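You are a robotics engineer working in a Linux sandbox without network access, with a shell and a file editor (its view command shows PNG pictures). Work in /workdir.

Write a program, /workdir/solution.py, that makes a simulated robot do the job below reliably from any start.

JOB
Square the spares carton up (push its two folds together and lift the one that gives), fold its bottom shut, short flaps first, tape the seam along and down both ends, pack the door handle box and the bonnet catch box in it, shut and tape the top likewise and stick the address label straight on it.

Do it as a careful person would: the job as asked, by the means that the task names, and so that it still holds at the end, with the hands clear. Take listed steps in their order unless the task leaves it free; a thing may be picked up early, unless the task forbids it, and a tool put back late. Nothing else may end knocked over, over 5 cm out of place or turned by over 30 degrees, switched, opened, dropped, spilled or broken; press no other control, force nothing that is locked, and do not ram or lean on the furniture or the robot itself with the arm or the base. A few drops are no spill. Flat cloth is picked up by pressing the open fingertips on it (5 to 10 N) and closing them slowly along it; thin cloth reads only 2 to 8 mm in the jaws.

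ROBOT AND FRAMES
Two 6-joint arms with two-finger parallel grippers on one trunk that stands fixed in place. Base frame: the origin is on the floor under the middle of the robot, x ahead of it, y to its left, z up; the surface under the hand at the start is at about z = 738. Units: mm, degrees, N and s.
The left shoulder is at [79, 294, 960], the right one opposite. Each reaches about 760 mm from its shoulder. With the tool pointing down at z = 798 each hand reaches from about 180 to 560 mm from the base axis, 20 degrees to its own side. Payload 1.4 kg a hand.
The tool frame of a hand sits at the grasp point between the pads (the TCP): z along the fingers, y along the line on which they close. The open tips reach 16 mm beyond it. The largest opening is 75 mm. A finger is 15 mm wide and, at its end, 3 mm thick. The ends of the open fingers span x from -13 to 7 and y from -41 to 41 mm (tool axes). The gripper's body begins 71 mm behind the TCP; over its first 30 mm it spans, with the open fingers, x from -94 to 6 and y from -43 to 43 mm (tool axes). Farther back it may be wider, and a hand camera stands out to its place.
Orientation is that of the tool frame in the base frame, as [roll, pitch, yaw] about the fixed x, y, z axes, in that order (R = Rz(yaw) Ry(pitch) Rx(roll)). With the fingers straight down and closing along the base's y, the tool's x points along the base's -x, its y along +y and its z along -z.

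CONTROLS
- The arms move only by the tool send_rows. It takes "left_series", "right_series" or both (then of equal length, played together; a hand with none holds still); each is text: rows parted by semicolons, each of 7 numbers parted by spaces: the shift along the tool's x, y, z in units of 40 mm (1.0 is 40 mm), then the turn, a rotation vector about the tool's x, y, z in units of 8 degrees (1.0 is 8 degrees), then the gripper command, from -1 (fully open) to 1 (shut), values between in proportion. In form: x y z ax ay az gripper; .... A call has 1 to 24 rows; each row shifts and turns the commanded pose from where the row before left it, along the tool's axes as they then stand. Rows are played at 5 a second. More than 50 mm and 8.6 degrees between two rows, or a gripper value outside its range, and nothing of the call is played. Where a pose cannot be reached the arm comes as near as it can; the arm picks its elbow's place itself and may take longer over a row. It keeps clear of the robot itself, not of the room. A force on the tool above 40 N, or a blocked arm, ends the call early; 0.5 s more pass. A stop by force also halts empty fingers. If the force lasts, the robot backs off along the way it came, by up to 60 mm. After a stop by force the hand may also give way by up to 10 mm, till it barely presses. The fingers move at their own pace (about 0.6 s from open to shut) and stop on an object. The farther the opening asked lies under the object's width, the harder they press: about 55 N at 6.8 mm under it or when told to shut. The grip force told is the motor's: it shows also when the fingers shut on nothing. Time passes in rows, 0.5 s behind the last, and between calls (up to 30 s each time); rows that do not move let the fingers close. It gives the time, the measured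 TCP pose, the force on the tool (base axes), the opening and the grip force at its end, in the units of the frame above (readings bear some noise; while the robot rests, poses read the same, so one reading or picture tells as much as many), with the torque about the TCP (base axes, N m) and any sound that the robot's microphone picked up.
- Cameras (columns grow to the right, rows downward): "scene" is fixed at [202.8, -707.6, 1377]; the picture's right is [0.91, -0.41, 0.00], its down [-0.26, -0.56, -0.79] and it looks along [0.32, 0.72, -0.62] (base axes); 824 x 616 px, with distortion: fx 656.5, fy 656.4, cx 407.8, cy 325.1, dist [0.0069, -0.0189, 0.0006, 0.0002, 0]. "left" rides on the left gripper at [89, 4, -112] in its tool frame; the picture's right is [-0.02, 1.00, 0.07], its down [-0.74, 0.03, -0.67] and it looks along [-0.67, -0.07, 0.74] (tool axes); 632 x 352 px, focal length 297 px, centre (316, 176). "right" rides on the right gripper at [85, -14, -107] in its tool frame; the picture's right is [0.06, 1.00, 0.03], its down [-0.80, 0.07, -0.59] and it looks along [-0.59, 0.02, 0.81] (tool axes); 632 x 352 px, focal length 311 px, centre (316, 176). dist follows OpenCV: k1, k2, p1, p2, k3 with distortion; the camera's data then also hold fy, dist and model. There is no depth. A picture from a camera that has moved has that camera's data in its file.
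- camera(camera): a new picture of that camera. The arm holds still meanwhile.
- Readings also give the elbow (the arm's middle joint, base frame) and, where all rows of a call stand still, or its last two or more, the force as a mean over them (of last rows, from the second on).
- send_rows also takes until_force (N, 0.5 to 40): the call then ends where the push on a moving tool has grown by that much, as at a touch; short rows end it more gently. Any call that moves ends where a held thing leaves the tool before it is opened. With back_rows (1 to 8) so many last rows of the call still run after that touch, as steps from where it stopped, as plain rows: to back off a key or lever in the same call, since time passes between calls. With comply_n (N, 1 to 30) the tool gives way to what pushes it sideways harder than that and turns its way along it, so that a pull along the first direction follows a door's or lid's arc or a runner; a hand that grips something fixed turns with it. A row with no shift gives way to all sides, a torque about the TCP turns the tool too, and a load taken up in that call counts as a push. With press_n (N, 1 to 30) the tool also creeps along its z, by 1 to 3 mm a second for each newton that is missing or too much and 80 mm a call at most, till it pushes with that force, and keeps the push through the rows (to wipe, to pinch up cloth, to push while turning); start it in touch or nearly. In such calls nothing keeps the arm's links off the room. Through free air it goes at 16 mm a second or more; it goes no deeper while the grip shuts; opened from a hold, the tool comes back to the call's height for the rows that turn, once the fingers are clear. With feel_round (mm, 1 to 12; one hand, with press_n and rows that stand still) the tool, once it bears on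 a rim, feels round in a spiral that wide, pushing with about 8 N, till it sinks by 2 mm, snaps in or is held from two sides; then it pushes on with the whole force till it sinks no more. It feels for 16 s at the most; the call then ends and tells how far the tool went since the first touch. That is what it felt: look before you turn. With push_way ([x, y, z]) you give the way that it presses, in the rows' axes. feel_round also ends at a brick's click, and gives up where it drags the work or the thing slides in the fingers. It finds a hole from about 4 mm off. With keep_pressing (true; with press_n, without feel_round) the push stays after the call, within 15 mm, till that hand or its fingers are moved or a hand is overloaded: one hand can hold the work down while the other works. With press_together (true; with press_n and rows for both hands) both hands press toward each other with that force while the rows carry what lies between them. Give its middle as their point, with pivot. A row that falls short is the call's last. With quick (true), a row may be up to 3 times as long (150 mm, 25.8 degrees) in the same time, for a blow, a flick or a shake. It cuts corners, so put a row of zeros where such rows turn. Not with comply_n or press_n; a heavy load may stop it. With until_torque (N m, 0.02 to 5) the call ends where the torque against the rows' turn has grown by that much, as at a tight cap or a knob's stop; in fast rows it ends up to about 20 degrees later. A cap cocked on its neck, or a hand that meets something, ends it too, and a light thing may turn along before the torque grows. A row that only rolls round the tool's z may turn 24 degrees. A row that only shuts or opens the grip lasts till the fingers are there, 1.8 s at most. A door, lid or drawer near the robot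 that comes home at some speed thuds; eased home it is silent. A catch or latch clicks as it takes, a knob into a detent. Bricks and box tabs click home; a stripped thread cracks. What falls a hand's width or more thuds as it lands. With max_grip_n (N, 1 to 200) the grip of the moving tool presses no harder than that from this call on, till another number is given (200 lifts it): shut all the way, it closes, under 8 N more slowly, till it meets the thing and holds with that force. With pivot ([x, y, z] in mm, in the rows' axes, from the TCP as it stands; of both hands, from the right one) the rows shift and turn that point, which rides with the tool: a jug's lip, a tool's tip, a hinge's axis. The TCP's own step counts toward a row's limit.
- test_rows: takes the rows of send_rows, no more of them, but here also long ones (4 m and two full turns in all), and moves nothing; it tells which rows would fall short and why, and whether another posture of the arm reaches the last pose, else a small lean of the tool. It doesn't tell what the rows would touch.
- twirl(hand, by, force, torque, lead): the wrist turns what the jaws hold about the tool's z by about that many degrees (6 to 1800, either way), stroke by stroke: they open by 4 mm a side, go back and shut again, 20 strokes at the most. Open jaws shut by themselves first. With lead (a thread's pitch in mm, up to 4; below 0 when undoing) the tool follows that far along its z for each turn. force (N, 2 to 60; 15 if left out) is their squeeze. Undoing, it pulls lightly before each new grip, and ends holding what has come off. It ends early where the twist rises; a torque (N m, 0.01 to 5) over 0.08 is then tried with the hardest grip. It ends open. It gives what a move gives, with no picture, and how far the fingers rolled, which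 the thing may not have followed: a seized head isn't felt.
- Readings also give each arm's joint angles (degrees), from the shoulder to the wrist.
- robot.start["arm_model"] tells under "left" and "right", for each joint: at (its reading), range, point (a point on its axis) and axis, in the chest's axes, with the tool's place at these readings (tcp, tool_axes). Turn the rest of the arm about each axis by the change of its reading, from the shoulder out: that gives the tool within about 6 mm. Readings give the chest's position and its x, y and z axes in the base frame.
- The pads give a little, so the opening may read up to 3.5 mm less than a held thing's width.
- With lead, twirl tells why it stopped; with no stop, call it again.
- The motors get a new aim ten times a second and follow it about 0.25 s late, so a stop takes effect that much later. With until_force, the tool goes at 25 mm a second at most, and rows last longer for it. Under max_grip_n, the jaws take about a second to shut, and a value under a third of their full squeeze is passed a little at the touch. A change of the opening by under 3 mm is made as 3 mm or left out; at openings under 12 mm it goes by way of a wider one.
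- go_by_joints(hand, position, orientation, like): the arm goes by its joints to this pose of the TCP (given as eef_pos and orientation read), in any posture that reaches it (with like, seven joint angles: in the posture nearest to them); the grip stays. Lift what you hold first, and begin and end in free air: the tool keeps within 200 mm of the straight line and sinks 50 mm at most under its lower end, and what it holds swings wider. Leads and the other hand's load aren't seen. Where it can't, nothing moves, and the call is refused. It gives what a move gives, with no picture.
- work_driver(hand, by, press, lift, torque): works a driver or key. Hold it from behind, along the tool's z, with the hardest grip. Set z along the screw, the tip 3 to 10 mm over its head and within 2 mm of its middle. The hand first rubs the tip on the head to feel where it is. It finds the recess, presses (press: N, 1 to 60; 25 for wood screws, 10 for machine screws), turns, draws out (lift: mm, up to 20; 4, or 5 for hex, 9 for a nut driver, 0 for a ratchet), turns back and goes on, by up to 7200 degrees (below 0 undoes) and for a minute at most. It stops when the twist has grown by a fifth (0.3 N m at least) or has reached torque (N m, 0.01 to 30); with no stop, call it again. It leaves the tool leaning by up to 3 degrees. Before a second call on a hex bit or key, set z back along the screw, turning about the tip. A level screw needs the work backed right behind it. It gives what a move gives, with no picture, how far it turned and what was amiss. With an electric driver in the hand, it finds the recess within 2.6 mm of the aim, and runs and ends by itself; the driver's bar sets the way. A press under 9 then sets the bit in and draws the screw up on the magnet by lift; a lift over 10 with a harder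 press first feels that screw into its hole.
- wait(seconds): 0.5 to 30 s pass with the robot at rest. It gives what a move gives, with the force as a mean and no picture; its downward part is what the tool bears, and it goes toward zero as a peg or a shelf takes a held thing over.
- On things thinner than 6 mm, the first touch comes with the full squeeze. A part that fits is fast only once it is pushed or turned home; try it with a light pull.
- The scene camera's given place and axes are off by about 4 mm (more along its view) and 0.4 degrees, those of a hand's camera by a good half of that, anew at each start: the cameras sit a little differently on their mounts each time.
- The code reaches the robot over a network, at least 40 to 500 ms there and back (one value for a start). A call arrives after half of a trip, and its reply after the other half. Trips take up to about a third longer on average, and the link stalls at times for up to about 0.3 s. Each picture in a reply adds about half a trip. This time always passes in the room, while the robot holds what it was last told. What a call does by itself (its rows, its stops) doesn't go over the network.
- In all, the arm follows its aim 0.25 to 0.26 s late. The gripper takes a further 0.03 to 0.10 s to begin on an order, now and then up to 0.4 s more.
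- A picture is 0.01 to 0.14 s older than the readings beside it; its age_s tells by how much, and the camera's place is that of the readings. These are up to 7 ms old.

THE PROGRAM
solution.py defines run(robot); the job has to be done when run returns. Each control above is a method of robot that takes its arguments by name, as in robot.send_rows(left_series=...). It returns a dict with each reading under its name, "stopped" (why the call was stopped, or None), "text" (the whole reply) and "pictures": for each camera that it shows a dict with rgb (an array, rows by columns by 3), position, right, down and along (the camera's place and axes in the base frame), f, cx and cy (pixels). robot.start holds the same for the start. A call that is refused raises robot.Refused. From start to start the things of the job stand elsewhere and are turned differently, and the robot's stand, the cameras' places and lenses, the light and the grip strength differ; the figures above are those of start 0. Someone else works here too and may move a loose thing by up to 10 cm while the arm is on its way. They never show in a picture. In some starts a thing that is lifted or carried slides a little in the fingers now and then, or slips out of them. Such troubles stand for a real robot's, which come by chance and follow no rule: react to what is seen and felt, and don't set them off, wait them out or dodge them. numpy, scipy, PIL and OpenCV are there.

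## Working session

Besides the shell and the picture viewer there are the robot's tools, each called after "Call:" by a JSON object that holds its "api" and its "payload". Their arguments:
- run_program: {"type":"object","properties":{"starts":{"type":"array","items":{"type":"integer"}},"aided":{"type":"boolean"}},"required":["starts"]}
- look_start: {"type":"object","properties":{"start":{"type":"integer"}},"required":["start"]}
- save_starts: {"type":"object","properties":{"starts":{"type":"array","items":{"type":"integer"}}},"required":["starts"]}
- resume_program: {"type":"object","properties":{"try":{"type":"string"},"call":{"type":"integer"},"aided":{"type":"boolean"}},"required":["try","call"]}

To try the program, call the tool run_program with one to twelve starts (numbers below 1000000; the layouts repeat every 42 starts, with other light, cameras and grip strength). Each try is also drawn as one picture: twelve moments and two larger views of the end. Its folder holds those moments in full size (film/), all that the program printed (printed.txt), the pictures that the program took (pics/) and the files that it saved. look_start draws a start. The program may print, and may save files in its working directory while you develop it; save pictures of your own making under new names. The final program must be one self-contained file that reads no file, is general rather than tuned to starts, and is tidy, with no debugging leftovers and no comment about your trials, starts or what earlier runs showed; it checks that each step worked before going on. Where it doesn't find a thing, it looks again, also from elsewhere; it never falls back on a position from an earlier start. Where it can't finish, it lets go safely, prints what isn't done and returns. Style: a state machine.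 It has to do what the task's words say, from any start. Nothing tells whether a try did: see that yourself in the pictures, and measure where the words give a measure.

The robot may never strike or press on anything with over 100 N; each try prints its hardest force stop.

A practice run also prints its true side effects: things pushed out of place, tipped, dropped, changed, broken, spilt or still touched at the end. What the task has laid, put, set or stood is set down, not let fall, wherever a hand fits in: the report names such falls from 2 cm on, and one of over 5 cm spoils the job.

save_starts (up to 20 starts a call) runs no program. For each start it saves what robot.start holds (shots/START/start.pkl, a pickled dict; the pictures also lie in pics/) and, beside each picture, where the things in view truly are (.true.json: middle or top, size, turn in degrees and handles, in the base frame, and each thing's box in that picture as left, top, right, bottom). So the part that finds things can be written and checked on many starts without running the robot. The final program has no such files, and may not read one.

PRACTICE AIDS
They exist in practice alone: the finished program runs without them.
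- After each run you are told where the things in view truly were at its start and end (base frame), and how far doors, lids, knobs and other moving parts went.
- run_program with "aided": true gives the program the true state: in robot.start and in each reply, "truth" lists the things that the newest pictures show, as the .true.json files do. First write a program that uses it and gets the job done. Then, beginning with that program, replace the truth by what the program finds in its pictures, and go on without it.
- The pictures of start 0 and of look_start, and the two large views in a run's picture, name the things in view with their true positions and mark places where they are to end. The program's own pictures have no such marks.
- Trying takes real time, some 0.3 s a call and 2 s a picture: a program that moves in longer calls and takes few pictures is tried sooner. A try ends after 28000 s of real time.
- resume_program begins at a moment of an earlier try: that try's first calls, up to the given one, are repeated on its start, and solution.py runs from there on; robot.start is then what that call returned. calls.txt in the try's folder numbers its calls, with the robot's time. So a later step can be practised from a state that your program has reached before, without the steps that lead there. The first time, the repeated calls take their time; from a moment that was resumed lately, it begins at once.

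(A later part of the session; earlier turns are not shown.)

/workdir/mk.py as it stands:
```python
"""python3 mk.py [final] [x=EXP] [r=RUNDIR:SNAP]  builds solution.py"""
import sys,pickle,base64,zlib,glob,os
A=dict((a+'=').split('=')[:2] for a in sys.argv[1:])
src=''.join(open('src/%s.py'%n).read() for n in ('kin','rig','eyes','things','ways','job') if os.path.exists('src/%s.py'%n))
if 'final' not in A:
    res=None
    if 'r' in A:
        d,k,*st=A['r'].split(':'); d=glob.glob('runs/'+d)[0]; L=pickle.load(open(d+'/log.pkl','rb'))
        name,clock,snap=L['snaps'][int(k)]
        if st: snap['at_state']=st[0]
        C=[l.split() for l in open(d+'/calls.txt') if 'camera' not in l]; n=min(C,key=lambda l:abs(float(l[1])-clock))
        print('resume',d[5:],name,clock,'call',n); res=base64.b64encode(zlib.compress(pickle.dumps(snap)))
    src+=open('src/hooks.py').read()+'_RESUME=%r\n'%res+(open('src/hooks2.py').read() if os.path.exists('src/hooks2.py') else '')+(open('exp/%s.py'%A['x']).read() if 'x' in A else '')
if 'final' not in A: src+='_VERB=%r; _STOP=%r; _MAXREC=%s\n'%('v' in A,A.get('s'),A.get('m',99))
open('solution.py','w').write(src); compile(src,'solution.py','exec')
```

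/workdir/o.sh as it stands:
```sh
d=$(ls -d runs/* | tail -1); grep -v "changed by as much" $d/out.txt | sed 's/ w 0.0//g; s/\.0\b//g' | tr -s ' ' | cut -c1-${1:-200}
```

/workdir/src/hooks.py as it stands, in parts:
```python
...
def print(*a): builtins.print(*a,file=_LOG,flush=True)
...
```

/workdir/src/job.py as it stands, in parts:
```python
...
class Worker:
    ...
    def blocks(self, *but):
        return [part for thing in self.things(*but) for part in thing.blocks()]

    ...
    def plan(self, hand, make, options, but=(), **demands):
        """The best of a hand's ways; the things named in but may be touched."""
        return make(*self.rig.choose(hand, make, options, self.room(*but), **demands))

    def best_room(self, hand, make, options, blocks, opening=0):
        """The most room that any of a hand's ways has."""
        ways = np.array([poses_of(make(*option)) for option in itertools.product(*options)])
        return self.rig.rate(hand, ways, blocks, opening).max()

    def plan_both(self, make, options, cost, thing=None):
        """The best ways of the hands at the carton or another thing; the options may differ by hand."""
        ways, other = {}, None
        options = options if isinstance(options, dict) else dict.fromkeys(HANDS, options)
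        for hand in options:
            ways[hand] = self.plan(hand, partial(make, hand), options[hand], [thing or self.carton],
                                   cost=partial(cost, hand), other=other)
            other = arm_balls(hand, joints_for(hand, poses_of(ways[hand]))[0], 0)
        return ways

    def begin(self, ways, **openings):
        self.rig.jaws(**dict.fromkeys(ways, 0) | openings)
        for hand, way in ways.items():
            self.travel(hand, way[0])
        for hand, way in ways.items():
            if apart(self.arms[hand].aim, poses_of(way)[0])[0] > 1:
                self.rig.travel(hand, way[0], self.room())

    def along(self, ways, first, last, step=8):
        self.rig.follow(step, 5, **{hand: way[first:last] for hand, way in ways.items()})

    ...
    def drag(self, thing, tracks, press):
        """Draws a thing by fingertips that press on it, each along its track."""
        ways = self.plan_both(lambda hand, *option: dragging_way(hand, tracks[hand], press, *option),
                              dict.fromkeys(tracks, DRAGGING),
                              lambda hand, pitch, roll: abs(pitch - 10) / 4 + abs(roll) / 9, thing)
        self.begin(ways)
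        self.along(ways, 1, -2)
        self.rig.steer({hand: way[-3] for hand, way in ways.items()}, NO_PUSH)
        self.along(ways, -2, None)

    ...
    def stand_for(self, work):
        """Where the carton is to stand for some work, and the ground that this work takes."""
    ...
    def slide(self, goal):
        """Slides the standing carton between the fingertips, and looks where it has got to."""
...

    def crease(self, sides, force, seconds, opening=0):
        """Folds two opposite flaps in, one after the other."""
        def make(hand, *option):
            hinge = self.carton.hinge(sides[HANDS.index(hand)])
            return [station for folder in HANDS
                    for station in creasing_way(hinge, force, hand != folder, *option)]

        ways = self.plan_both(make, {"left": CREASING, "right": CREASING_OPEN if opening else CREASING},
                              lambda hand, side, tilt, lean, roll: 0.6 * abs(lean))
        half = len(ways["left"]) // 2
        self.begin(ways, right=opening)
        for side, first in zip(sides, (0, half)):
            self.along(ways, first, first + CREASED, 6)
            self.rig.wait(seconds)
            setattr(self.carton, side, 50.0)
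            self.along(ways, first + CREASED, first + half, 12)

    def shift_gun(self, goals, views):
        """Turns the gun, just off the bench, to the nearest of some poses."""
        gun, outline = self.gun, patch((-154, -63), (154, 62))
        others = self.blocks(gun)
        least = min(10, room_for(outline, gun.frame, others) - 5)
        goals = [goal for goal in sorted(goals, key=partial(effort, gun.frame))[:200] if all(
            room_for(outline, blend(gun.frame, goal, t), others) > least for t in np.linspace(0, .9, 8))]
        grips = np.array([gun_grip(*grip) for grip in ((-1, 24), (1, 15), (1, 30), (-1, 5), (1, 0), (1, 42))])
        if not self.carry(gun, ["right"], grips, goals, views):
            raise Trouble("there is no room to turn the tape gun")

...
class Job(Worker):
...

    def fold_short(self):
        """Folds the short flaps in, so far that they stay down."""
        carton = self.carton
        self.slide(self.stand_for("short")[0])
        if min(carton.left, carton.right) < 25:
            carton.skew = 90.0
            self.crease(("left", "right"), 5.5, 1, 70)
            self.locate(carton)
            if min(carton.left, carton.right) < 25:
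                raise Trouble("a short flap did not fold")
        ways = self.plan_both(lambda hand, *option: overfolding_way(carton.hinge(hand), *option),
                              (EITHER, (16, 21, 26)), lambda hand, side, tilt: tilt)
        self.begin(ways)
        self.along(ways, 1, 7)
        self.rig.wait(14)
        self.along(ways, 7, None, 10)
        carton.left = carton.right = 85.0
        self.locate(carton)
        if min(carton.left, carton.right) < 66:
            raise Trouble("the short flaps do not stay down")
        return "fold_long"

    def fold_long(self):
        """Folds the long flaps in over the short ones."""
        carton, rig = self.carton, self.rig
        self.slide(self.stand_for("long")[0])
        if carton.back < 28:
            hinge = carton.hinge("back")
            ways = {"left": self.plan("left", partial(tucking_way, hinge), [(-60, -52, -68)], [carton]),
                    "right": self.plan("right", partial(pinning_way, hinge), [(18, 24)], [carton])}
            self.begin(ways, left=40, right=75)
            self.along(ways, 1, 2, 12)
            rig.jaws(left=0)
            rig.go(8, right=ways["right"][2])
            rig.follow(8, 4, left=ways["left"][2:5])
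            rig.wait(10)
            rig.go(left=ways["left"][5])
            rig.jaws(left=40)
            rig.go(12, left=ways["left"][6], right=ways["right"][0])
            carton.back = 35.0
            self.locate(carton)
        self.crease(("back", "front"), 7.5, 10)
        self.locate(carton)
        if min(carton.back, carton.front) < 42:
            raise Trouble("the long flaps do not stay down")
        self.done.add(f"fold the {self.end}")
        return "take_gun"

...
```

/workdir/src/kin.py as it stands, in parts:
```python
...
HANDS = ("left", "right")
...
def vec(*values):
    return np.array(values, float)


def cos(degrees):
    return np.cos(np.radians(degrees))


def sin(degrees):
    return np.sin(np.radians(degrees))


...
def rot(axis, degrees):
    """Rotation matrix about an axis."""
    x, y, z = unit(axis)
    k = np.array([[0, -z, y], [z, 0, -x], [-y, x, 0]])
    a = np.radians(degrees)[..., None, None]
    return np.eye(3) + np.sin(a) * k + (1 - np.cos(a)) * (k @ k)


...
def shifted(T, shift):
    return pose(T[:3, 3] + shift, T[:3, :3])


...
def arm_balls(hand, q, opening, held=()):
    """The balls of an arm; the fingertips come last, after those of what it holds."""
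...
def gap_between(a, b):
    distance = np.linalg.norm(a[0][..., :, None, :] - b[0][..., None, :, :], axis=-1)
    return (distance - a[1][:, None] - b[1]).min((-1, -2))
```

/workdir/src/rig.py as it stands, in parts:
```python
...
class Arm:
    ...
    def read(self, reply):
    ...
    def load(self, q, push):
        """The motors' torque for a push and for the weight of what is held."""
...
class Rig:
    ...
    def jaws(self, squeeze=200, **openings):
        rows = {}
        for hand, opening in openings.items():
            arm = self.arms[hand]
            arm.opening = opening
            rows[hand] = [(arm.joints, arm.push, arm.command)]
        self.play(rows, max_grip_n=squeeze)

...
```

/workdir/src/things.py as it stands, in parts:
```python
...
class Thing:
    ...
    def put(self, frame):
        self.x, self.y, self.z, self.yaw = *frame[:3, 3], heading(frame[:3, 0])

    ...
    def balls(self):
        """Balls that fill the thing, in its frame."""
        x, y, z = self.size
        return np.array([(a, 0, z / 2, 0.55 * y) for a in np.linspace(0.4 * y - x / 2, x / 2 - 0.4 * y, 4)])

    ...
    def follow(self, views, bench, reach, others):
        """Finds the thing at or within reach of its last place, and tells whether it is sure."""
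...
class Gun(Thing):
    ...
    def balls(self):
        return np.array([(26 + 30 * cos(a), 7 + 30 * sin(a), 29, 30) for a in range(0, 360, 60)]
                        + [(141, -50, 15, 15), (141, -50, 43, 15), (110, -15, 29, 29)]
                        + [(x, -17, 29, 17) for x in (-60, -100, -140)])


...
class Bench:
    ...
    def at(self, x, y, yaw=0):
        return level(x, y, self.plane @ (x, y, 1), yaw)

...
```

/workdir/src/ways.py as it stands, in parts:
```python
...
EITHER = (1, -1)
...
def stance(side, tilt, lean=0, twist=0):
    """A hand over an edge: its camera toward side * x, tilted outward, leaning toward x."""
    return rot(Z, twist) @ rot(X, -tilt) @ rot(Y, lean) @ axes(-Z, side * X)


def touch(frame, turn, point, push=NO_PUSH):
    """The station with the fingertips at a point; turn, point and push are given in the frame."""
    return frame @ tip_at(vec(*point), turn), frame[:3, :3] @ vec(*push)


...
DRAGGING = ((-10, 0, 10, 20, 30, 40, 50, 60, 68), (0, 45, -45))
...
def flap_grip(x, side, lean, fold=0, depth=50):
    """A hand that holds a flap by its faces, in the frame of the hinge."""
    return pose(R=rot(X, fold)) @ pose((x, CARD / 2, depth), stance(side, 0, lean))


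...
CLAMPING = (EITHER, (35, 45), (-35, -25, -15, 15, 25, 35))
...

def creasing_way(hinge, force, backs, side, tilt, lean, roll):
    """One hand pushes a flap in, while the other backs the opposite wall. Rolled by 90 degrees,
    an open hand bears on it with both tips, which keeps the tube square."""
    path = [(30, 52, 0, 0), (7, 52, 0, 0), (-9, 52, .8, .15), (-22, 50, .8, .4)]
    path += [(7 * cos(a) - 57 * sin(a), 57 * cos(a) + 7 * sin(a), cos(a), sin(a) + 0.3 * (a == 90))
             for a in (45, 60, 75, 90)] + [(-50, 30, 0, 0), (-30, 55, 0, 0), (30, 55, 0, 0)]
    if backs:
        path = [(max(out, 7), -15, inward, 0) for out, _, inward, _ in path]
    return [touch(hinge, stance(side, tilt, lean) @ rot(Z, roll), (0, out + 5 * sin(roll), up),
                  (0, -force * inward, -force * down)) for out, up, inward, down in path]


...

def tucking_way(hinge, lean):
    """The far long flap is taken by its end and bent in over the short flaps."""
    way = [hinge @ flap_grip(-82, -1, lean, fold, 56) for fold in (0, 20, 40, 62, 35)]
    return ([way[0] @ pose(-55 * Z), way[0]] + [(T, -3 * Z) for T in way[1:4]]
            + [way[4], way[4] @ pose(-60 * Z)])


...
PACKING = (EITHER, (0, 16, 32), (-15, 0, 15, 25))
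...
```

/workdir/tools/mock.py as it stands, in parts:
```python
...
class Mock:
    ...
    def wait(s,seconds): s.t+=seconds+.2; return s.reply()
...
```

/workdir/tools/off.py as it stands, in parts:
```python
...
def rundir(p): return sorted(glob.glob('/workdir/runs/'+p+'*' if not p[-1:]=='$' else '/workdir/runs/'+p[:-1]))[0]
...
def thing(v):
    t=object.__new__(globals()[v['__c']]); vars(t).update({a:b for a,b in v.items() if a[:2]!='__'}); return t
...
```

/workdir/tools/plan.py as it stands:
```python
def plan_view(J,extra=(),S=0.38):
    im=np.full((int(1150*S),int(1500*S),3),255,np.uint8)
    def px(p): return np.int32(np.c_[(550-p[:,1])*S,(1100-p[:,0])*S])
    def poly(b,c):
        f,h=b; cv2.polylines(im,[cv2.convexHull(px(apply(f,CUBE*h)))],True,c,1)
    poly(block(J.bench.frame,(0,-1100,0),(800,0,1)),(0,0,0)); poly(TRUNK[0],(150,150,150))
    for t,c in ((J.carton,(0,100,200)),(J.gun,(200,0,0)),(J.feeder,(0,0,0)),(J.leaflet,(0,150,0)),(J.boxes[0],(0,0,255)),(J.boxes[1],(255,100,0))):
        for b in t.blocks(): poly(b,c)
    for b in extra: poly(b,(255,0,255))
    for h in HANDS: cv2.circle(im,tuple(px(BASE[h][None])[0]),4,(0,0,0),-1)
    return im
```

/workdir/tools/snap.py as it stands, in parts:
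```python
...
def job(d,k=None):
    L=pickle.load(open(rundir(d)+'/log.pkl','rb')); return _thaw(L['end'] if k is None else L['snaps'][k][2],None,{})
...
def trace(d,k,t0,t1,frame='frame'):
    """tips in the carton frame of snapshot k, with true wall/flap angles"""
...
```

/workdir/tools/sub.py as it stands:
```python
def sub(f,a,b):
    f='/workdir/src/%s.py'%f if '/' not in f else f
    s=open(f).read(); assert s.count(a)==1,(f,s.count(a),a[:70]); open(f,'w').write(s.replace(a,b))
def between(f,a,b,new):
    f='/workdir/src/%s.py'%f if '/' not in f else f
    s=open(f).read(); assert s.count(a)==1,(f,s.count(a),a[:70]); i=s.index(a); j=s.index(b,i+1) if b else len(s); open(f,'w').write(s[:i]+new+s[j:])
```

```bash
cd /workdir; python3 s.py | cut -c1-200; grep -A30 "stand_up" runs/062_start3/out.txt | cut -c1-150 | head -24
```

```text
== 062_start1 23:recover t1112 snaps 848
  [2:lay_out t216] ! 226.3 left hand out of reach, approached as far as the arm can: row 9 (row 9: the arm would meet the other arm; short by 34.0 mm and 3.0 degrees)
  [2:lay_out t216] lay_out: a pose was out of reach
  tape #100 [14. 11. 11. 13. 15.] top min 46 nan 0 [31. 24. 21. 19. 20.]
  [16:pack t979] pack: the door handle box is out of reach
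  [18:pack t1040] pack: the door handle box is out of reach
  [20:pack t1070] pack: the door handle box is out of reach
  [22:pack t1100] pack: the door handle box is out of reach
  Not done: pack the door handle box; pack the bonnet catch box; fold the top; tape the top; stick the label on straight; put the tape gun back
== 062_start12 22:recover t1022 snaps 771
  [2:lay_out t193] lay_out: stopped in row 8 (left hand): the held thing left the tool; the commanded pose is now the measured one
  [11:tape t697] sight #95 slid 11 swung 0.7 support 376
  tape #99 [ 77. 104. 109. 128. 30.] top min 51 nan 0 [50. 43. 33. 30. 22.]
  [15:pack t888] pack: the door handle box is out of reach
  [17:pack t947] pack: the door handle box is out of reach
  [19:pack t977] pack: the door handle box is out of reach
  [21:pack t1009] pack: the door handle box is out of reach
  Not done: pack the door handle box; pack the bonnet catch box; fold the top; tape the top; stick the label on straight; put the tape gun back
== 062_start3 15:recover t641 snaps
  [4:square t323] see carton #61 (360 -58 -88) err [-1 3 0] -0.2 skew 87/92 rblf 12/-0 0/0 3/-0 -12/1 0.99
  [6:fold_short t423] see carton #67 (476 -27 -160) err [14 18 0] 66.2 skew 113/72 rblf 6/0 -18/-4 27/2 -3/2 0.89
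  [6:fold_short t423] fold_short: a short flap did not fold
  [7:recover t467] see carton #70 (473 -36 -165) err [11 9 0] 61.8 skew 114/72 rblf 6/0 -18/-4 21/2 -9/2 0.79
  [8:fold_short t493] fold_short: the left hand has no room for that
  [9:recover t494] see carton #73 (474 -37 -164) err [12 8 0] 62.2 skew 114/72 rblf 6/0 -18/-4 21/2 -9/2 0.80
  [10:fold_short t517] fold_short: the left hand has no room for that
  [12:fold_short t541] see carton #82 (469 -32 -160) err [11 15 0] 62.7 skew 114/71 rblf 9/0 -18/-4 24/2 0/1 0.86
  [12:fold_short t541] fold_short: a short flap did not fold
  [13:recover t616] see carton #85 (468 -41 -164) err [10 6 0] 58.7 skew 118/71 rblf 6/0 -18/-4 18/2 -12/1 0.80
  [14:fold_short t639] fold_short: the left hand has no room for that
  Not done: fold the bottom; tape the bottom; pack the door handle box; pack the bonnet catch box; fold the top; tape the top; stick the label on straig
== 062_start5 18:recover t708 snaps
  [9:fold_short t547] fold_short: a short flap did not fold
  [11:fold_short t643] fold_short: the right hand has no room for that
  [13:fold_short t665] fold_short: the right hand has no room for that
  [15:fold_short t685] fold_short: the right hand has no room for that
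  [17:fold_short t706] fold_short: the right hand has no room for that
  Not done: fold the bottom; tape the bottom; pack the door handle box; pack the bonnet catch box; fold the top; tape the top; stick the label on straig
5 stand_up t379 cpu58
  see carton #64 (383 -61 -82) err [ 2 -3  0] -0.4 skew 82/82 rblf 0/0 0/-4 0/-0 0/1 0.94
  see carton #64 (378 -70 -82) err [ -3 -12 -49] -0.7 skew 87/82 rblf 12/0 0/-4 3/-0 -12/1 0.28 NOT FOUND
6 fold_short t423 cpu66
  see carton #67 (476 -27 -160) err [14 18  0] 66.2 skew 113/72 rblf 6/0 -18/-4 27/2 -3/2 0.89
fold_short: a short flap did not fold
7 recover t467 cpu69
  see carton #70 (473 -36 -165) err [11  9  0] 61.8 skew 114/72 rblf 6/0 -18/-4 21/2 -9/2 0.79
  see carton #70 (476 -27 -160) err [ 14  18 -54] 66.2 skew 113/72 rblf 6/0 -18/-4 27/2 -3/2 0.44 NOT FOUND
8 fold_short t493 cpu79
fold_short: the left hand has no room for that
9 recover t494 cpu79
  see carton #73 (474 -37 -164) err [12  8  0] 62.2 skew 114/72 rblf 6/0 -18/-4 21/2 -9/2 0.80
  see carton #73 (473 -36 -165) err [ 11   9 -55] 61.8 skew 114/72 rblf 6/0 -18/-4 21/2 -9/2 0.46 NOT FOUND
10 fold_short t517 cpu88
fold_short: the left hand has no room for that
11 recover t518 cpu88
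  see carton #76 (463 -47 -48) err [ 1 -2  0] -1.3 skew 72/72 rblf 0/0 -3/-4 6/2 0/2 0.89
  see carton #76 (474 -37 -164) err [ 12   8 -55] 62.2 skew 114/72 rblf 6/0 -18/-4 21/2 -9/2 0.43 NOT FOUND
12 fold_short t541 cpu98
  see carton #79 (379 -69 -81) err [ 1 -1  0] -0.8 skew 77/77 rblf 0/0 -3/-4 3/2 0/1 0.93
  see carton #82 (469 -32 -160) err [11 15  0] 62.7 skew 114/71 rblf 9/0 -18/-4 24/2 0/1 0.86
fold_short: a short flap did not fold
13 recover t616 cpu105
```

```bash
cd /workdir && cat > /tmp/a.py <<'E'
exec(open('/workdir/tools/snap.py').read())
print('3'); trace('062_start3',6,423,460,'top')
for d in ('062_start1$','062_start12','062_start5'):
    L=pickle.load(open(rundir(d)+'/log.pkl','rb')); print(d,[(i,s[0],s[1]) for i,s in enumerate(L['snaps']) if s[0]=='fold_short'])
E
python3 /tmp/a.py; grep -A4 " fold_short" runs/062_start{1,12,5}/out.txt | cut -c1-150 | head -20; ls runs/062_start3/film
```

```text
3
424.3 l1 [-58 -45 132] F[-1  0  0] r1 [ 69 -78 144] F[0 0 0] bb-4 lw82 
429.7 l22 [-135    0   44] F[ 0 -1  1] lw82 bb-4 
431.9 r7 [138   0 -20] F[0 0 1] lw82 bb-4 
437.3 l23 [-65   1 -23] F[0 0 3] r23 [116  -1 -23] F[-1  1 -1] lb2 lw65 bb-4 
442.3 l12 [-135    1   46] F[0 0 0] r12 [138   0 -21] F[-1 -2 -1] lb2 lw67 bb-4 
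447.8 l24 [-98   4 -12] F[0 1 0] r24 [69 -6 35] F[ 0  0 -1] lb2 lw67 bb-4 
450.5 l10 [-111    0  -21] F[-1 -1 -1] r10 [ 68  -9 -25] F[0 0 0] lb2 lw68 bb-4 
455.5 l13 [-135    1  -23] F[0 0 0] r13 [139  -1  48] F[ 0 -1 -1] lw72 lb2 bb-4 
457.5 l6 [-72 -39 133] F[-2 -1 -1] lb2 lw72 bb-4 
062_start1$ [(8, 'fold_short', 454.7)]
062_start12 [(8, 'fold_short', 404.0)]
062_start5 [(9, 'fold_short', 546.6), (11, 'fold_short', 642.8), (13, 'fold_short', 665.0), (15, 'fold_short', 684.9), (17, 'fold_short', 706.5)]
runs/062_start1/out.txt:8 fold_short t455 cpu60
runs/062_start1/out.txt-  see carton #73 (389 -86 -82) err [3 0 0] -0.5 skew 90/91 rblf 54/55 -6/-6 60/61 -3/-1 0.88
runs/062_start1/out.txt-  see carton #76 (390 -85 -82) err [3 0 0] -0.3 skew 90/91 rblf 90/91 -6/-6 87/90 -3/-1 0.91
runs/062_start1/out.txt-9 fold_long t537 cpu66
runs/062_start1/out.txt-  see carton #79 (389 -74 -40) err [3 1 0] -1.4 skew 91/91 rblf 90/91 -6/-6 90/89 -3/-1 0.91
--
runs/062_start12/out.txt:8 fold_short t404 cpu56
runs/062_start12/out.txt-  see carton #72 (377 -72 -82) err [ 0 -1  0] -0.2 skew 89/90 rblf 0/-0 -6/-5 -3/0 0/0 0.94
runs/062_start12/out.txt-  see carton #75 (388 -65 -77) err [0 0 0] -0.3 skew 84/84 rblf 42/42 -6/-6 39/40 0/-2 0.93
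runs/062_start12/out.txt-  see carton #78 (386 -62 -80) err [1 0 0] -0.3 skew 87/87 rblf 93/98 -6/-6 99/97 0/-1 0.91
runs/062_start12/out.txt-9 fold_long t514 cpu69
--
runs/062_start5/out.txt:9 fold_short t547 cpu70
runs/062_start5/out.txt-  see carton #85 (378 -71 -81) err [2 0 0] -0.1 skew 77/77 rblf 0/-0 -3/-4 0/0 0/0 0.95
runs/062_start5/out.txt-  see carton #88 (442 -46 -34) err [0 0 0] -0.2 skew 70/70 rblf 0/1 -3/-4 3/1 0/0 0.95
runs/062_start5/out.txt-fold_short: a short flap did not fold
runs/062_start5/out.txt-10 recover t622 cpu77
--
runs/062_start5/out.txt:11 fold_short t643 cpu84
runs/062_start5/out.txt-fold_short: the right hand has no room for that
00_0s.png
01_28s.png
02_51s.png
03_95s.png
04_142s.png
05_178s.png
06_279s.png
07_321s.png
08_437s.png
09_560s.png
10_604s.png
11_641s.png
```

```bash
cd /workdir && python3 - <<'E'
import cv2,numpy as np
a=[cv2.imread('runs/062_start3/film/'+f) for f in ('08_437s.png','10_604s.png')]
print(a[0].shape)
cv2.imwrite('v/a.png',cv2.resize(np.hstack(a),None,fx=.7,fy=.7))
E
```

```text
(400, 640, 3)
```

View /workdir/v/a.png

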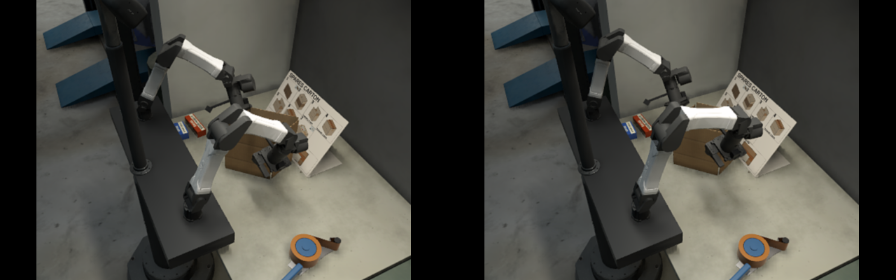

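```bash
cd /workdir && cp -r src /tmp/src_062 && python3 - <<'E'
exec(open('/workdir/tools/sub.py').read())
between('ways','def creasing_way(','def tucking_way(','''def folding_way(hinge, side, tilt, lean):
    """The jaws come down over a short flap; then the outer finger pushes it far into the carton."""
    held = hinge @ flap_grip(36 * side, side, lean, -tilt, 62)
    inward = -0.7 * tilt * hinge[:3, 1]
    way = [shifted(held, inward + 52 * Z), shifted(held, inward), held]
    for a, force in ((0, 0), (12, 3), (28, 5), (48, 5), (70, 5), (90, 5), (115, 5), (135, 5), (148, 6),
                     (120, 3), (90, 0), (50, 0), (10, 0)):
        point = rot(X, a) @ (36 * side, 5, 54) - rot(X, -tilt) @ Y * FOLDING_OPENING / 2
        way.append(touch(hinge, stance(side, tilt, np.interp(a, (0, 90), (lean, 3 * side))), point,
                         -force * rot(X, min(a, 130)) @ Y))
    return way


FOLDING = (EITHER, (16, 21), (0, 12, -12, 24, -24))
FOLDING_OPENING = 36


def creasing_way(hinge, backs, side, lean):
    """One hand pushes a long flap in, while the other backs the opposite wall."""
    path = [(30, 52, 0, 0), (7, 52, 0, 0), (-9, 52, .8, .15), (-22, 50, .8, .4)]
    path += [(7 * cos(a) - 57 * sin(a), 57 * cos(a) + 7 * sin(a), cos(a), sin(a) + 0.3 * (a == 90))
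             for a in (45, 60, 75, 90)] + [(-50, 30, 0, 0), (-30, 55, 0, 0), (30, 55, 0, 0)]
    if backs:
        path = [(max(out, 7), -15, inward, 0) for out, _, inward, _ in path]
    return [touch(hinge, stance(side, 35, lean), (0, out, up), -7.5 * vec(0, inward, down))
            for out, up, inward, down in path]


CREASING = (EITHER, range(-30, 31, 5))
CREASED = 8


''')
between('job','    def crease(self','    def shift_gun','''    def crease(self):
        """Folds the long flaps in, one after the other."""
        def make(hand, *option):
            hinge = self.carton.hinge(sides[hand])
            return [station for folder in HANDS for station in creasing_way(hinge, hand != folder, *option)]

        sides = {"left": "back", "right": "front"}
        ways = self.plan_both(make, CREASING, lambda hand, side, lean: 0.6 * abs(lean))
        half = len(ways["left"]) // 2
        self.begin(ways)
        for side, first in zip(sides.values(), (0, half)):
            self.along(ways, first, first + CREASED, 6)
            self.rig.wait(10)
            setattr(self.carton, side, 50.0)
            self.along(ways, first + CREASED, first + half, 12)

''')
sub('job','self.crease(("back", "front"), 7.5, 10)','self.crease()')
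between('job','    def fold_short(self','        carton.left = carton.right = 85.0','''    def fold_short(self):
        """Holds the tube square by its short flaps, and folds them in so far that they stay down."""
        carton, rig = self.carton, self.rig
        self.slide(self.stand_for("short")[0])
        carton.skew = 90.0
        ways = self.plan_both(lambda hand, *option: folding_way(carton.hinge(hand), *option), FOLDING,
                              lambda hand, side, tilt, lean: tilt + abs(lean) / 3)
        self.begin(ways, left=60, right=60)
        self.along(ways, 1, 3)
        rig.jaws(left=0, right=0)
        for hand in sorted(HANDS, key=lambda side: getattr(carton, side) < 15):
            rig.jaws(**{hand: FOLDING_OPENING})
            rig.follow(6, 5, **{hand: ways[hand][3:8]})
        self.along(ways, 8, 12)
        rig.wait(14)
        self.along(ways, 12, None, 10)
''')
sub('job','''        """The best ways of the hands at the carton or another thing; the options may differ by hand."""
        ways, other = {}, None
        options = options if isinstance(options, dict) else dict.fromkeys(HANDS, options)
        for hand in options:
            ways[hand] = self.plan(hand, partial(make, hand), options[hand], [thing or self.carton],
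''','''        """The best ways of the hands at the carton or another thing."""
        ways, other = {}, None
        for hand in hands:
            ways[hand] = self.plan(hand, partial(make, hand), options, [thing or self.carton],
''')
sub('job','def plan_both(self, make, options, cost, thing=None):','def plan_both(self, make, options, cost, thing=None, hands=HANDS):')
sub('job','''                              dict.fromkeys(tracks, DRAGGING),
                              lambda hand, pitch, roll: abs(pitch - 10) / 4 + abs(roll) / 9, thing)''','''                              DRAGGING, lambda hand, pitch, roll: abs(pitch - 10) / 4 + abs(roll) / 9,
                              thing, tracks)''')
E
python3 tools/mock.py 3 v s=fold_long | tail -8; python3 mk.py v s=fold_long m=0 r='062_start5':9
```

```text
   choose left (-1, 48, 15) [16.6]
   choose right (1, 39, -15) [19.6]
stand_up 125
   choose left (-1, -42) [10.6]
fold_short 157
   choose left (-1, 16, 0) [13.6]
   choose right (1, 21, 12) [19.3]
3 ok fold_long t207 calls 90 pics 20 cpu 14 lay_outs 2
resume 062_start5 fold_short 546.6 call ['310', '546.6', 's', 'wait']
```

Call:
{"api": "resume_program", "payload": {"try": "062_start5", "call": 310, "aided": true}}

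```text
start 5: the program ran to its end; ended at 633 s after 36 calls; force stops 0; side effects: none; picture: runs/063_start5/film.png
truly, at the start (base frame, mm): spares carton middle [501.0, -174.0, 742.0], turned -65.0 degrees; door handle box middle [384.0, 77.0, 757.0], turned 174.0 degrees; spares carton inside top [461.0, -192.0, 819.0], turned -65.0 degrees; bonnet catch box middle [334.0, 220.0, 758.0], turned 84.0 degrees; address label middle [542.0, 123.0, 816.0], turned -60.0 degrees; spares carton left bottom flap middle [412.0, -181.0, 749.0], turned to 0.0 degrees (shut 90.0, open 0.0); spares carton front bottom flap middle [421.0, -210.0, 742.0], turned to 0.0 degrees (shut 90.0, open 0.0); spares carton left wall middle [489.0, -146.0, 749.0], turned to 2.0 degrees (shut 90.0, open 0.0); spares carton back bottom flap middle [483.0, -347.0, 751.0], turned to 0.0 degrees (shut 90.0, open 0.0); spares carton right bottom flap middle [499.0, -373.0, 745.0], turned to -0.0 degrees (shut 90.0, open 0.0); spares carton back wall middle [564.0, -310.0, 751.0], turned to 178.0 degrees (shut 90.0, open 0.0); spares carton left top flap middle [566.0, -111.0, 749.0], turned to 0.0 degrees (shut 90.0, open 0.0); spares carton front top flap middle [582.0, -137.0, 742.0], turned to 0.0 degrees (shut 90.0, open 0.0); label feeder middle [565.0, 136.0, 778.0], turned -60.0 degrees; spares carton back top flap middle [645.0, -273.0, 751.0], turned to 0.0 degrees (shut 90.0, open 0.0); blue tape gun middle [560.0, -498.0, 769.0], turned 24.0 degrees
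truly, at the end (base frame, mm): spares carton middle [309.0, -82.0, 867.0], turned -81.0 degrees; door handle box middle [434.0, 222.0, 757.0], turned 180.0 degrees; spares carton inside top [384.0, -70.0, 912.0], turned -81.0 degrees; bonnet catch box middle [334.0, 220.0, 758.0], turned 84.0 degrees; address label middle [542.0, 123.0, 816.0], turned -60.0 degrees; spares carton front bottom flap middle [309.0, -82.0, 956.0], turned to 0.3 degrees (shut 90.0, open 0.0); spares carton left bottom flap middle [372.0, -5.0, 911.0], turned to 93.5 degrees (shut 90.0, open 0.0); spares carton right bottom flap middle [397.0, -140.0, 911.0], turned to 93.4 degrees (shut 90.0, open 0.0); spares carton back bottom flap middle [464.0, -63.0, 956.0], turned to -3.7 degrees (shut 90.0, open 0.0); spares carton left wall middle [368.0, 33.0, 867.0], turned to 87.4 degrees (shut 90.0, open 0.0); spares carton right wall middle [402.0, -178.0, 867.0], turned to 87.4 degrees (shut 90.0, open 0.0); spares carton back wall middle [461.0, -64.0, 867.0], turned to 92.6 degrees (shut 90.0, open 0.0); spares carton left top flap middle [368.0, 33.0, 782.0], turned to -0.0 degrees (shut 90.0, open 0.0); spares carton front top flap middle [309.0, -82.0, 778.0], turned to 0.3 degrees (shut 90.0, open 0.0); spares carton right top flap middle [402.0, -178.0, 782.0], turned to 0.0 degrees (shut 90.0, open 0.0); spares carton back top flap middle [461.0, -64.0, 778.0], turned to 0.6 degrees (shut 90.0, open 0.0)
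truly, parts that move: spares carton left bottom flap turns from 90 (shut) to 0 (open) degrees: 0 at the start, -15.8 to 148.9 on the way, 93.5 at the end; spares carton front bottom flap turns from 90 (shut) to 0 (open) degrees: 0 at the start, 0 to 0.5 on the way, 0.3 at the end; spares carton left wall turns from 90 (shut) to 0 (open) degrees: 2 at the start, 2 to 135 on the way, 87.4 at the end; spares carton back bottom flap turns from 90 (shut) to 0 (open) degrees: 0 at the start, -18.5 to 0.5 on the way, -3.7 at the end; spares carton right bottom flap turns from 90 (shut) to 0 (open) degrees: -0 at the start, -20.5 to 145.2 on the way, 93.4 at the end; spares carton back wall turns from 90 (shut) to 0 (open) degrees: 178 at the start, 45 to 178 on the way, 92.6 at the end; spares carton left top flap turns from 90 (shut) to 0 (open) degrees: 0 at the start, 0 to 0 on the way, -0 at the end; spares carton front top flap turns from 90 (shut) to 0 (open) degrees: 0 at the start, 0 to 11.9 on the way, 0.3 at the end
```

```bash
cd /workdir && sh o.sh | cut -c1-170
```

```text
0 fold_short t548 cpu0
 choose left (-1, 35, -25)
 choose right (1, 35, 25)
 t563 l [-121 20 148] lag [ 0 2 -1] w0 r [ 81 -68 150] lag [ 1 0 -3] w0 bb-4 lw80
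 t564 l [-121 20 147] lag [1 3 0] w0 r [ 80 -68 150] lag [ 2 0 -3] w0 bb-4 lw80
 t565 l [-121 21 147] lag [1 4 0] w0 r [ 80 -68 150] lag [ 2 1 -3] w0 bb-4 lw80
 t567 l [-135 0 145] lag [-1 0 2] w0 r [135 -1 149] lag [ 1 1 -2] w0 bb-4 lw80
 see carton #3 (378 -71 -81) err [1 0 0] -0.4 skew 81/80 rblf 0/-0 -3/-4 0/0 0/0 0.95
 choose left (-1, 16, 0)
 choose right (1, 21, 12)
 t589 l [-121 -33 215] lag [1 0 2] w60 r [122 -30 222] lag [ 1 1 -5] w60 bb-4 lw80
 t596 l [-44 -38 201] lag [5 2 1] w36 bb-4 lb69 rb-20
 t602 r [ 44 -37 205] lag [-5 1 -1] w36 bb-4 lb70 rb66
 t605 l [-57 -38 139] lag [ 2 2 -4] w35 r [ 57 -38 144] lag [-1 2 -7] w35 bb-4 lb149 rb145
 t623 l [-84 -36 230] lag [1 0 3] w36 r [ 81 -37 236] lag [ 2 1 -1] w36 bb-4
 see carton #6 (375 -70 -80) err [2 1 1] 0 skew 88/87 rblf 96/93 -3/-4 93/94 0/0 0.90
CRASH KeyError(('fold_long', 0)) 
```

```bash
cd /workdir; grep -n "_thaw" -A8 src/hooks.py | head -40 | cut -c1-220; cat > /tmp/a.py <<'E'
exec(open('/workdir/tools/snap.py').read()); exec(open('/workdir/tools/plan.py').read())
cv2.imwrite('/workdir/v/a.png',np.hstack([plan_view(job(*k)) for k in (('062_start1$',18),('062_start12',17))]))
E
python3 /tmp/a.py; sed -n 3,28p runs/062_start1/out.txt | cut -c1-150
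```

```text
15:def _thaw(o,robot,seen):
16-    if isinstance(o,dict) and '__c' in o:
17-        if o['__c']=='robot': return robot
18-        if o['__id'] not in seen:
19:            seen[o['__id']]=x=object.__new__(globals()[o['__c']]); vars(x).update({k:_thaw(v,robot,seen) for k,v in o.items() if k[:2]!='__'})
20-        return seen[o['__id']]
21:    if isinstance(o,dict): return {k:_thaw(v,robot,seen) for k,v in o.items()}
22:    if type(o) in (list,tuple): return type(o)(_thaw(v,robot,seen) for v in o)
23-    return o
24-class _Rec:
25-    def __init__(s,robot): s.robot=robot; s.start=s.last=robot.start; s.Refused=robot.Refused; s.pics=0; s.truth={}
26-    def __getattr__(s,name):
27-        def call(**kw):
28-            r=getattr(s.robot,name)(**kw); s.pics+=name=='camera'
29-            if 'clock' in r: s.last=r
30-            s.truth.update({t['name']:dict(t,clock=s.last['clock']) for t in r.get('truth') or []})
--
46:            _J=_thaw(pickle.loads(zlib.decompress(base64.b64decode(_RESUME))),_R,{})
47-            for k,v in dict(done=set(),failed=None,visits=Counter()).items(): vars(_J).setdefault(k,v)
48-        else: _J=Job(_R)
49-        _main(_J)
50-    except Exception as e: print('CRASH',repr(e)[:200],' '.join('%s:%d'%(f.name,f.lineno) for f in _tb.extract_tb(e.__traceback__)[3:]))
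51-    finally: pickle.dump(dict(calls=_CALLS,views=_VIEWS,snaps=_SNAPS,end=_freeze(_J)),open('log.pkl','wb'))
52-def _main(job): job.run()
  gauge [-12.4  -0.5  -7.2] [-0.4 -0.4  0.1] worst [1.9 5.1 1.7]
  bench [243.7 251.9 729.7] -6 cart (404 -329 -87) tape (459 -696 20) addr (595 39 -76) leaf (826 -271 -83) door (517 -109 -27) bonn (293 -69 122)
2 lay_out t216 cpu35
  see bonnet #48 (292 -70 122) err [-1  0  0] -0.3  0.29
  ! 226.3 left hand out of reach, approached as far as the arm can: row 9 (row 9: the arm would meet the other arm; short by 34.0 mm and 3.0 degrees)
lay_out: a pose was out of reach
3 recover t227 cpu38
  see carton #51 (403 -329 -87) err [-3 -1 -2] -0.7 skew 2/2 rblf 0/nan 0/0 0/0 0/0 0.98
  see carton #51 (403 -329 -87) err [-3 -1 -2] -0.7 skew 2/2 rblf 0/nan 0/0 0/0 0/0 0.98
4 lay_out t246 cpu39
  see bonnet #52 (293 -70 122) err [0 0 0] -0.4  0.30
  see bonnet #53 (292 -69 121) err [-1  1  0] -1.0  0.46
  see bonnet #53 (292 -69 121) err [-1  1  0] -0.9  0.43
  see door h #54 (516 -109 -27) err [-1 -1  0] -0.5  0.44
  see door h #55 (517 -110 -27) err [ 0 -3  0] -0.3  0.33
  see door h #55 (516 -109 -27) err [-1 -2  0] -0.6  0.37
  see carton #58 (403 -328 -88) err [-3  0 -2] -1.1 skew 2/2 rblf 0/nan 0/0 0/0 0/0 0.96
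  see carton #61 (406 -333 -98) err [-3 -1  0] -0.8 skew 2/2 rblf 0/-0 0/0 0/0 0/0 0.98
5 lay_out t350 cpu48
  see carton #64 (406 -333 -98) err [-4 -1  0] -0.7 skew 2/2 rblf 0/-0 0/0 0/0 0/0 0.98
6 square t357 cpu48
  see carton #67 (424 -247 -99) err [-2  1  0] -0.7 skew 92/92 rblf -3/-0 -3/0 3/-0 0/0 0.98
7 stand_up t412 cpu52
  see carton #70 (382 -86 -80) err [3 1 0] -0.7 skew 98/99 rblf 0/-0 -3/-4 0/-0 0/0 0.93
  see carton #70 (378 -70 -82) err [ -1  17 -49] -2.6 skew 92/99 rblf -3/-0 -3/-4 3/-0 0/0 0.22 NOT FOUND
8 fold_short t455 cpu60
```

View /workdir/v/a.png

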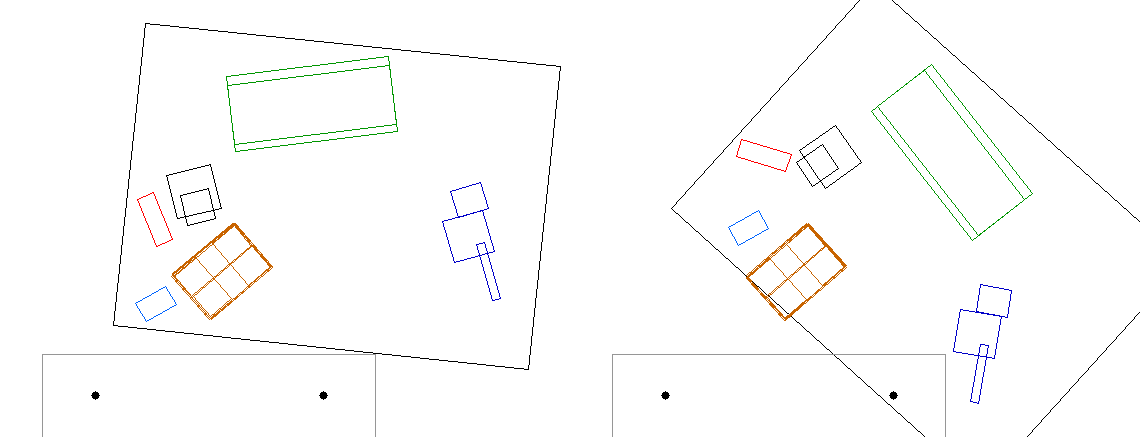

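```bash
cd /workdir && python3 - <<'E'
exec(open('/workdir/tools/sub.py').read())
sub('hooks',"for k,v in dict(done=set(),failed=None,visits=Counter()).items(): vars(_J).setdefault(k,v)","_J.visits=Counter()")
E
cat > /tmp/a.py <<'E'
exec(open('/workdir/tools/snap.py').read())
J=job('062_start12',17); blocks=J.bench.blocks()[:1]; c=copy.copy(J.carton)
t=time.time()
for hand in HANDS:
  print(hand)
  for yaw in (-90,-70,-50,-30):
    for x in (340,380,420,460):
        out=[]
        for y in (20,-35,-90,-140,-190,-240):
            c.put(J.bench.at(x,y,yaw))
            p=min(J.best_room(hand,partial(packing_way,c,b,l),PACKING,blocks,b.girth) for b,l in zip(J.boxes,EITHER))
            s=min(J.best_room(h,partial(sliding_way,c,J.stand_for('turn')[0],h),CLAMPING,blocks) for h in HANDS)
            out.append('%3d/%2d'%(p,s))
        print(yaw,x,*out)
print(time.time()-t)
E
python3 /tmp/a.py
```

```text
left
-90 340  29/21  21/21  -1/21 -30/21 -36/21 -77/21
-90 380  21/28  11/34 -21/34 -27/38 -57/37 -97/35
-90 420  12/20 -14/26 -20/32 -44/35 -81/26 -119/13
-90 460  -6/13 -13/14 -40/15 -73/13 -108/13 -145/13
-70 340  35/40  28/40   7/40 -32/40 -57/40 -91/39
-70 380  28/40  20/40 -18/40 -46/40 -60/40 -103/39
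-70 420  19/40  -9/40 -39/40 -48/40 -75/40 -117/39
-70 460  -8/40 -31/40 -39/40 -61/40 -97/40 -135/38
-50 340  39/36  33/35  13/37 -29/39 -55/32 -90/26
-50 380  34/39  27/39  -9/40 -49/39 -75/33 -111/22
-50 420  26/40   0/40 -36/40 -66/38 -98/27 -133/15
-50 460   0/40 -31/40 -59/39 -87/29 -123/15 -157/-8
-30 340  38/ 9  29/12   5/12 -32/ 7 -37/ 5 -78/ 3
-30 380  34/18  23/20 -17/19 -40/11 -58/ 1 -96/-14
-30 420  28/-9  -1/-8 -41/-8 -47/-14 -80/-25 -116/-35
-30 460   5/-35 -29/-35 -51/-35 -73/-35 -104/-42 -138/-43
right
-90 340  24/21  30/21  34/21  36/21  38/21  37/21
-90 380  15/28  23/34  28/34  31/38  32/37  33/35
-90 420  -8/20  14/26  20/32  24/35  26/26  27/13
-90 460 -10/13  -5/14  11/15  16/13  18/13  20/13
-70 340  18/40  25/40  30/40  33/40  35/40  36/39
-70 380  10/40  19/40  24/40  28/40  30/40  33/39
-70 420   2/40  11/40  17/40  22/40  25/40  27/39
-70 460 -15/40   0/40   9/40  14/40  17/40  20/38
-50 340  15/36  23/35  29/37  33/39  37/32  40/26
-50 380   8/39  17/39  24/40  28/39  32/33  36/22
-50 420  -3/40  10/40  17/40  23/38  27/27  30/15
-50 460 -26/40   0/40   9/39  15/29  20/15  23/-8
-30 340  16/ 9  24/12  31/12  37/ 7  41/ 5  43/ 3
-30 380  10/18  19/20  26/19  32/11  37/ 1  41/-14
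-30 420   1/-9  11/-8  20/-8  27/-14  32/-25  36/-35
-30 460 -13/-35   3/-35  12/-35  19/-35  25/-42  29/-43
9.82094669342041
```

```bash
cd /workdir && cat c.sh | cut -c1-200; sh c.sh t215:228 "" '062_start1$' | cut -c1-220; grep -n "def arm_balls" -B22 -A22 src/kin.py
```

```text
# sh c.sh SLICE [name-part] [run]: calls of the last run
d=$(ls -d runs/${3}* | tail -1); python3 - $d "$@" <<'P'
import pickle,sys
L=pickle.load(open(sys.argv[1]+'/log.pkl','rb')); C=list(enumerate(L['calls']))
s=sys.argv[2]
if s[0]=='t': a,b=map(float,s[1:].split(':')); C=[c for c in C if a<=c[1][2].get('clock',-1)<=b]
else: C=eval('C['+s+']')
R=lambda v:' '.join('%.0f'%x for x in v)
for i,(n,k,r) in C:
    H=[h for h in('left','right') if h+'_series' in k]
    print(i+1,n[:4],r.get('clock',''),*['%s%d (%s) F(%s) w%s g%.0f'%(h[0],k[h+'_series'].count(';')+1,R(r[h+'_eef_pos']),R(r[h+'_force']),r[h+'_width'],r[h+'_grasp_force']) for h in H],r.get('heard') 
P
167-    """How far the arm's own weight and a load on the motors bend each joint beyond its reading."""
168-    frames = link_frames(hand, q)
169-    middles = np.array([apply(F, middle) for F, middle in zip(frames, LINK_MIDDLES)])
170-    torque = np.array([LINK_WEIGHTS[i:] @ (middles[i:] - F[:3, 3]) @ np.cross(F[:3, :3] @ axis, Z)
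171-                       for i, (F, axis) in enumerate(zip(frames, JOINT_AXES))]) / 1000 - load
172-    return FLEX * torque + PLAY * np.tanh(torque / 0.1)
173-
174-
175-# ---------------------------------------------------------------- clearance
176-# An arm is a set of balls (x, y, z, radius) on its links; the room is a set of blocks.
177-
178-LINK_BALLS = {
179-    1: [(0, 0, 0, 55), (0, 0, 100, 40), (0, 0, 180, 40)],
180-    2: [(0, 0, 0, 50), (60, 0, 55, 40), (120, 0, 60, 32), (180, 0, 60, 32)],
181-    3: [(0, 0, 0, 44), (50, 0, -30, 30), (72, 0, -74, 40)],
182-    6: [(-44, 0, -166, 42), (-44, 0, -130, 38), (-68, 20, -90, 27), (-68, -20, -90, 27),
183-        (-20, 20, -90, 27), (-20, -20, -90, 27), (20, 0, -115, 14), (55, 0, -115, 14),
184-        (92, 0, -118, 24)]}
185-FINGER_BALLS = np.array([(-82, 2, -54, 13), (-52, 2, -48, 14), (-8, 2, -48, 15), (-28, 2, -30, 13),
186-                         (-6, 2, -12, 11), (-3, 1, 10, 5)])
187-
188-
189:def arm_balls(hand, q, opening, held=()):
190-    """The balls of an arm; the fingertips come last, after those of what it holds."""
191-    frames = link_frames(hand, q)
192-    fingers = np.repeat(FINGER_BALLS + vec(0, opening / 2, 0, 0), 2, 0)
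193-    fingers[::2, 1] *= -1
194-    groups = list(LINK_BALLS.items()) + [(6, np.vstack([np.reshape(held, (-1, 4)), fingers]))]
195-    centres = np.concatenate([apply(frames[i], np.array(b)[:, :3]) for i, b in groups], -2)
196-    return centres, np.concatenate([np.array(b)[:, 3] for _, b in groups])
197-
198-
199-def block(frame, low, high):
200-    """A block that spans from low to high in a frame."""
201-    low, high = vec(*low), vec(*high)
202-    return frame @ pose((low + high) / 2), np.abs(high - low) / 2
203-
204-
205-def gaps_to_blocks(balls, blocks):
206-    centres, radii = balls
207-    gap = np.full(centres.shape[:-1], 999.0)
208-    for frame, half in blocks:
209-        beyond = np.abs((centres - frame[:3, 3]) @ frame[:3, :3]) - half
210-        gap = np.minimum(gap, np.linalg.norm(np.maximum(beyond, 0), axis=-1)
211-                         + np.minimum(beyond.max(-1), 0))ls: cannot access 'runs/062_start1$*': No such file or directory
Traceback (most recent call last):
  File "<stdin>", line 2, in <module>
FileNotFoundError: [Errno 2] No such file or directory: 't215:228/log.pkl'
```

```bash
cd /workdir && cat > /tmp/a.py <<'E'
exec(open('/workdir/tools/snap.py').read())
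J=job('062_start1$',3)
L=pickle.load(open(rundir('062_start1$')+'/log.pkl','rb'))
for n,k,r in L['calls']:
    if 215<r.get('clock',0)<227 and n=='send_rows': print(r['clock'],[(a[0],v.count(';')+1) for a,v in k.items() if 'series' in a],r['left_eef_pos'],r['right_eef_pos'],r['left_joint angles'],r['right_joint angles'],r['left_width'])
a,b=J.arms['left'].balls(),J.arms['right'].balls()
g=np.linalg.norm(a[0][:,None]-b[0],axis=-1)-a[1][:,None]-b[1]; i,j=np.unravel_index(g.argmin(),g.shape); print(g.min(),i,j,a[0][i],b[0][j],J.arms['left'].joints,J.arms['right'].joints, J.arms['left'].offsets,J.arms['right'].offsets)
a,b=[arm_balls(h,J.arms[h].read_joints,75) for h in HANDS]; print(gap_between(a,b))
E
python3 /tmp/a.py
```

```text
219.3 [('r', 9)] [215.1, 112.5, 1039.4] [257.6, -141.5, 957.8] [50.5, -4.9, 0.0, 94.7, 79.5, 90.3, 0.5] [17.1, 1.5, 0.0, 114.2, 65.3, 65.8, 38.9] 0.0
223.6 [('l', 1)] [215.1, 112.2, 1040.1] [257.6, -141.5, 957.7] [50.5, -5.0, 0.0, 94.6, 79.5, 90.2, 0.3] [17.1, 1.5, 0.0, 114.2, 65.3, 65.8, 38.9] 74.9
226.3 [('l', 9)] [312.4, -57.5, 862.2] [256.1, -142.4, 957.5] [53.2, 49.5, 0.0, 60.6, 67.5, 86.6, 3.2] [17.1, 1.5, 0.0, 114.3, 65.7, 66.0, 39.1] 74.9
-13.048082718449116 9 12 [ 370.2 -145.6 1024.3] [ 332.4 -183.7 1019.3] [-55.2  49.4  62.2  67.8   0.3  -1.1] [ 16.5   2.2 115.3  67.3  25.1  36.6] [-2.1 -0.9  1.4 -0.   3.6  2. ] [-0.3  0.1  0.4  2.1  0.7 -2.1]
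-1.5148440015763853
```

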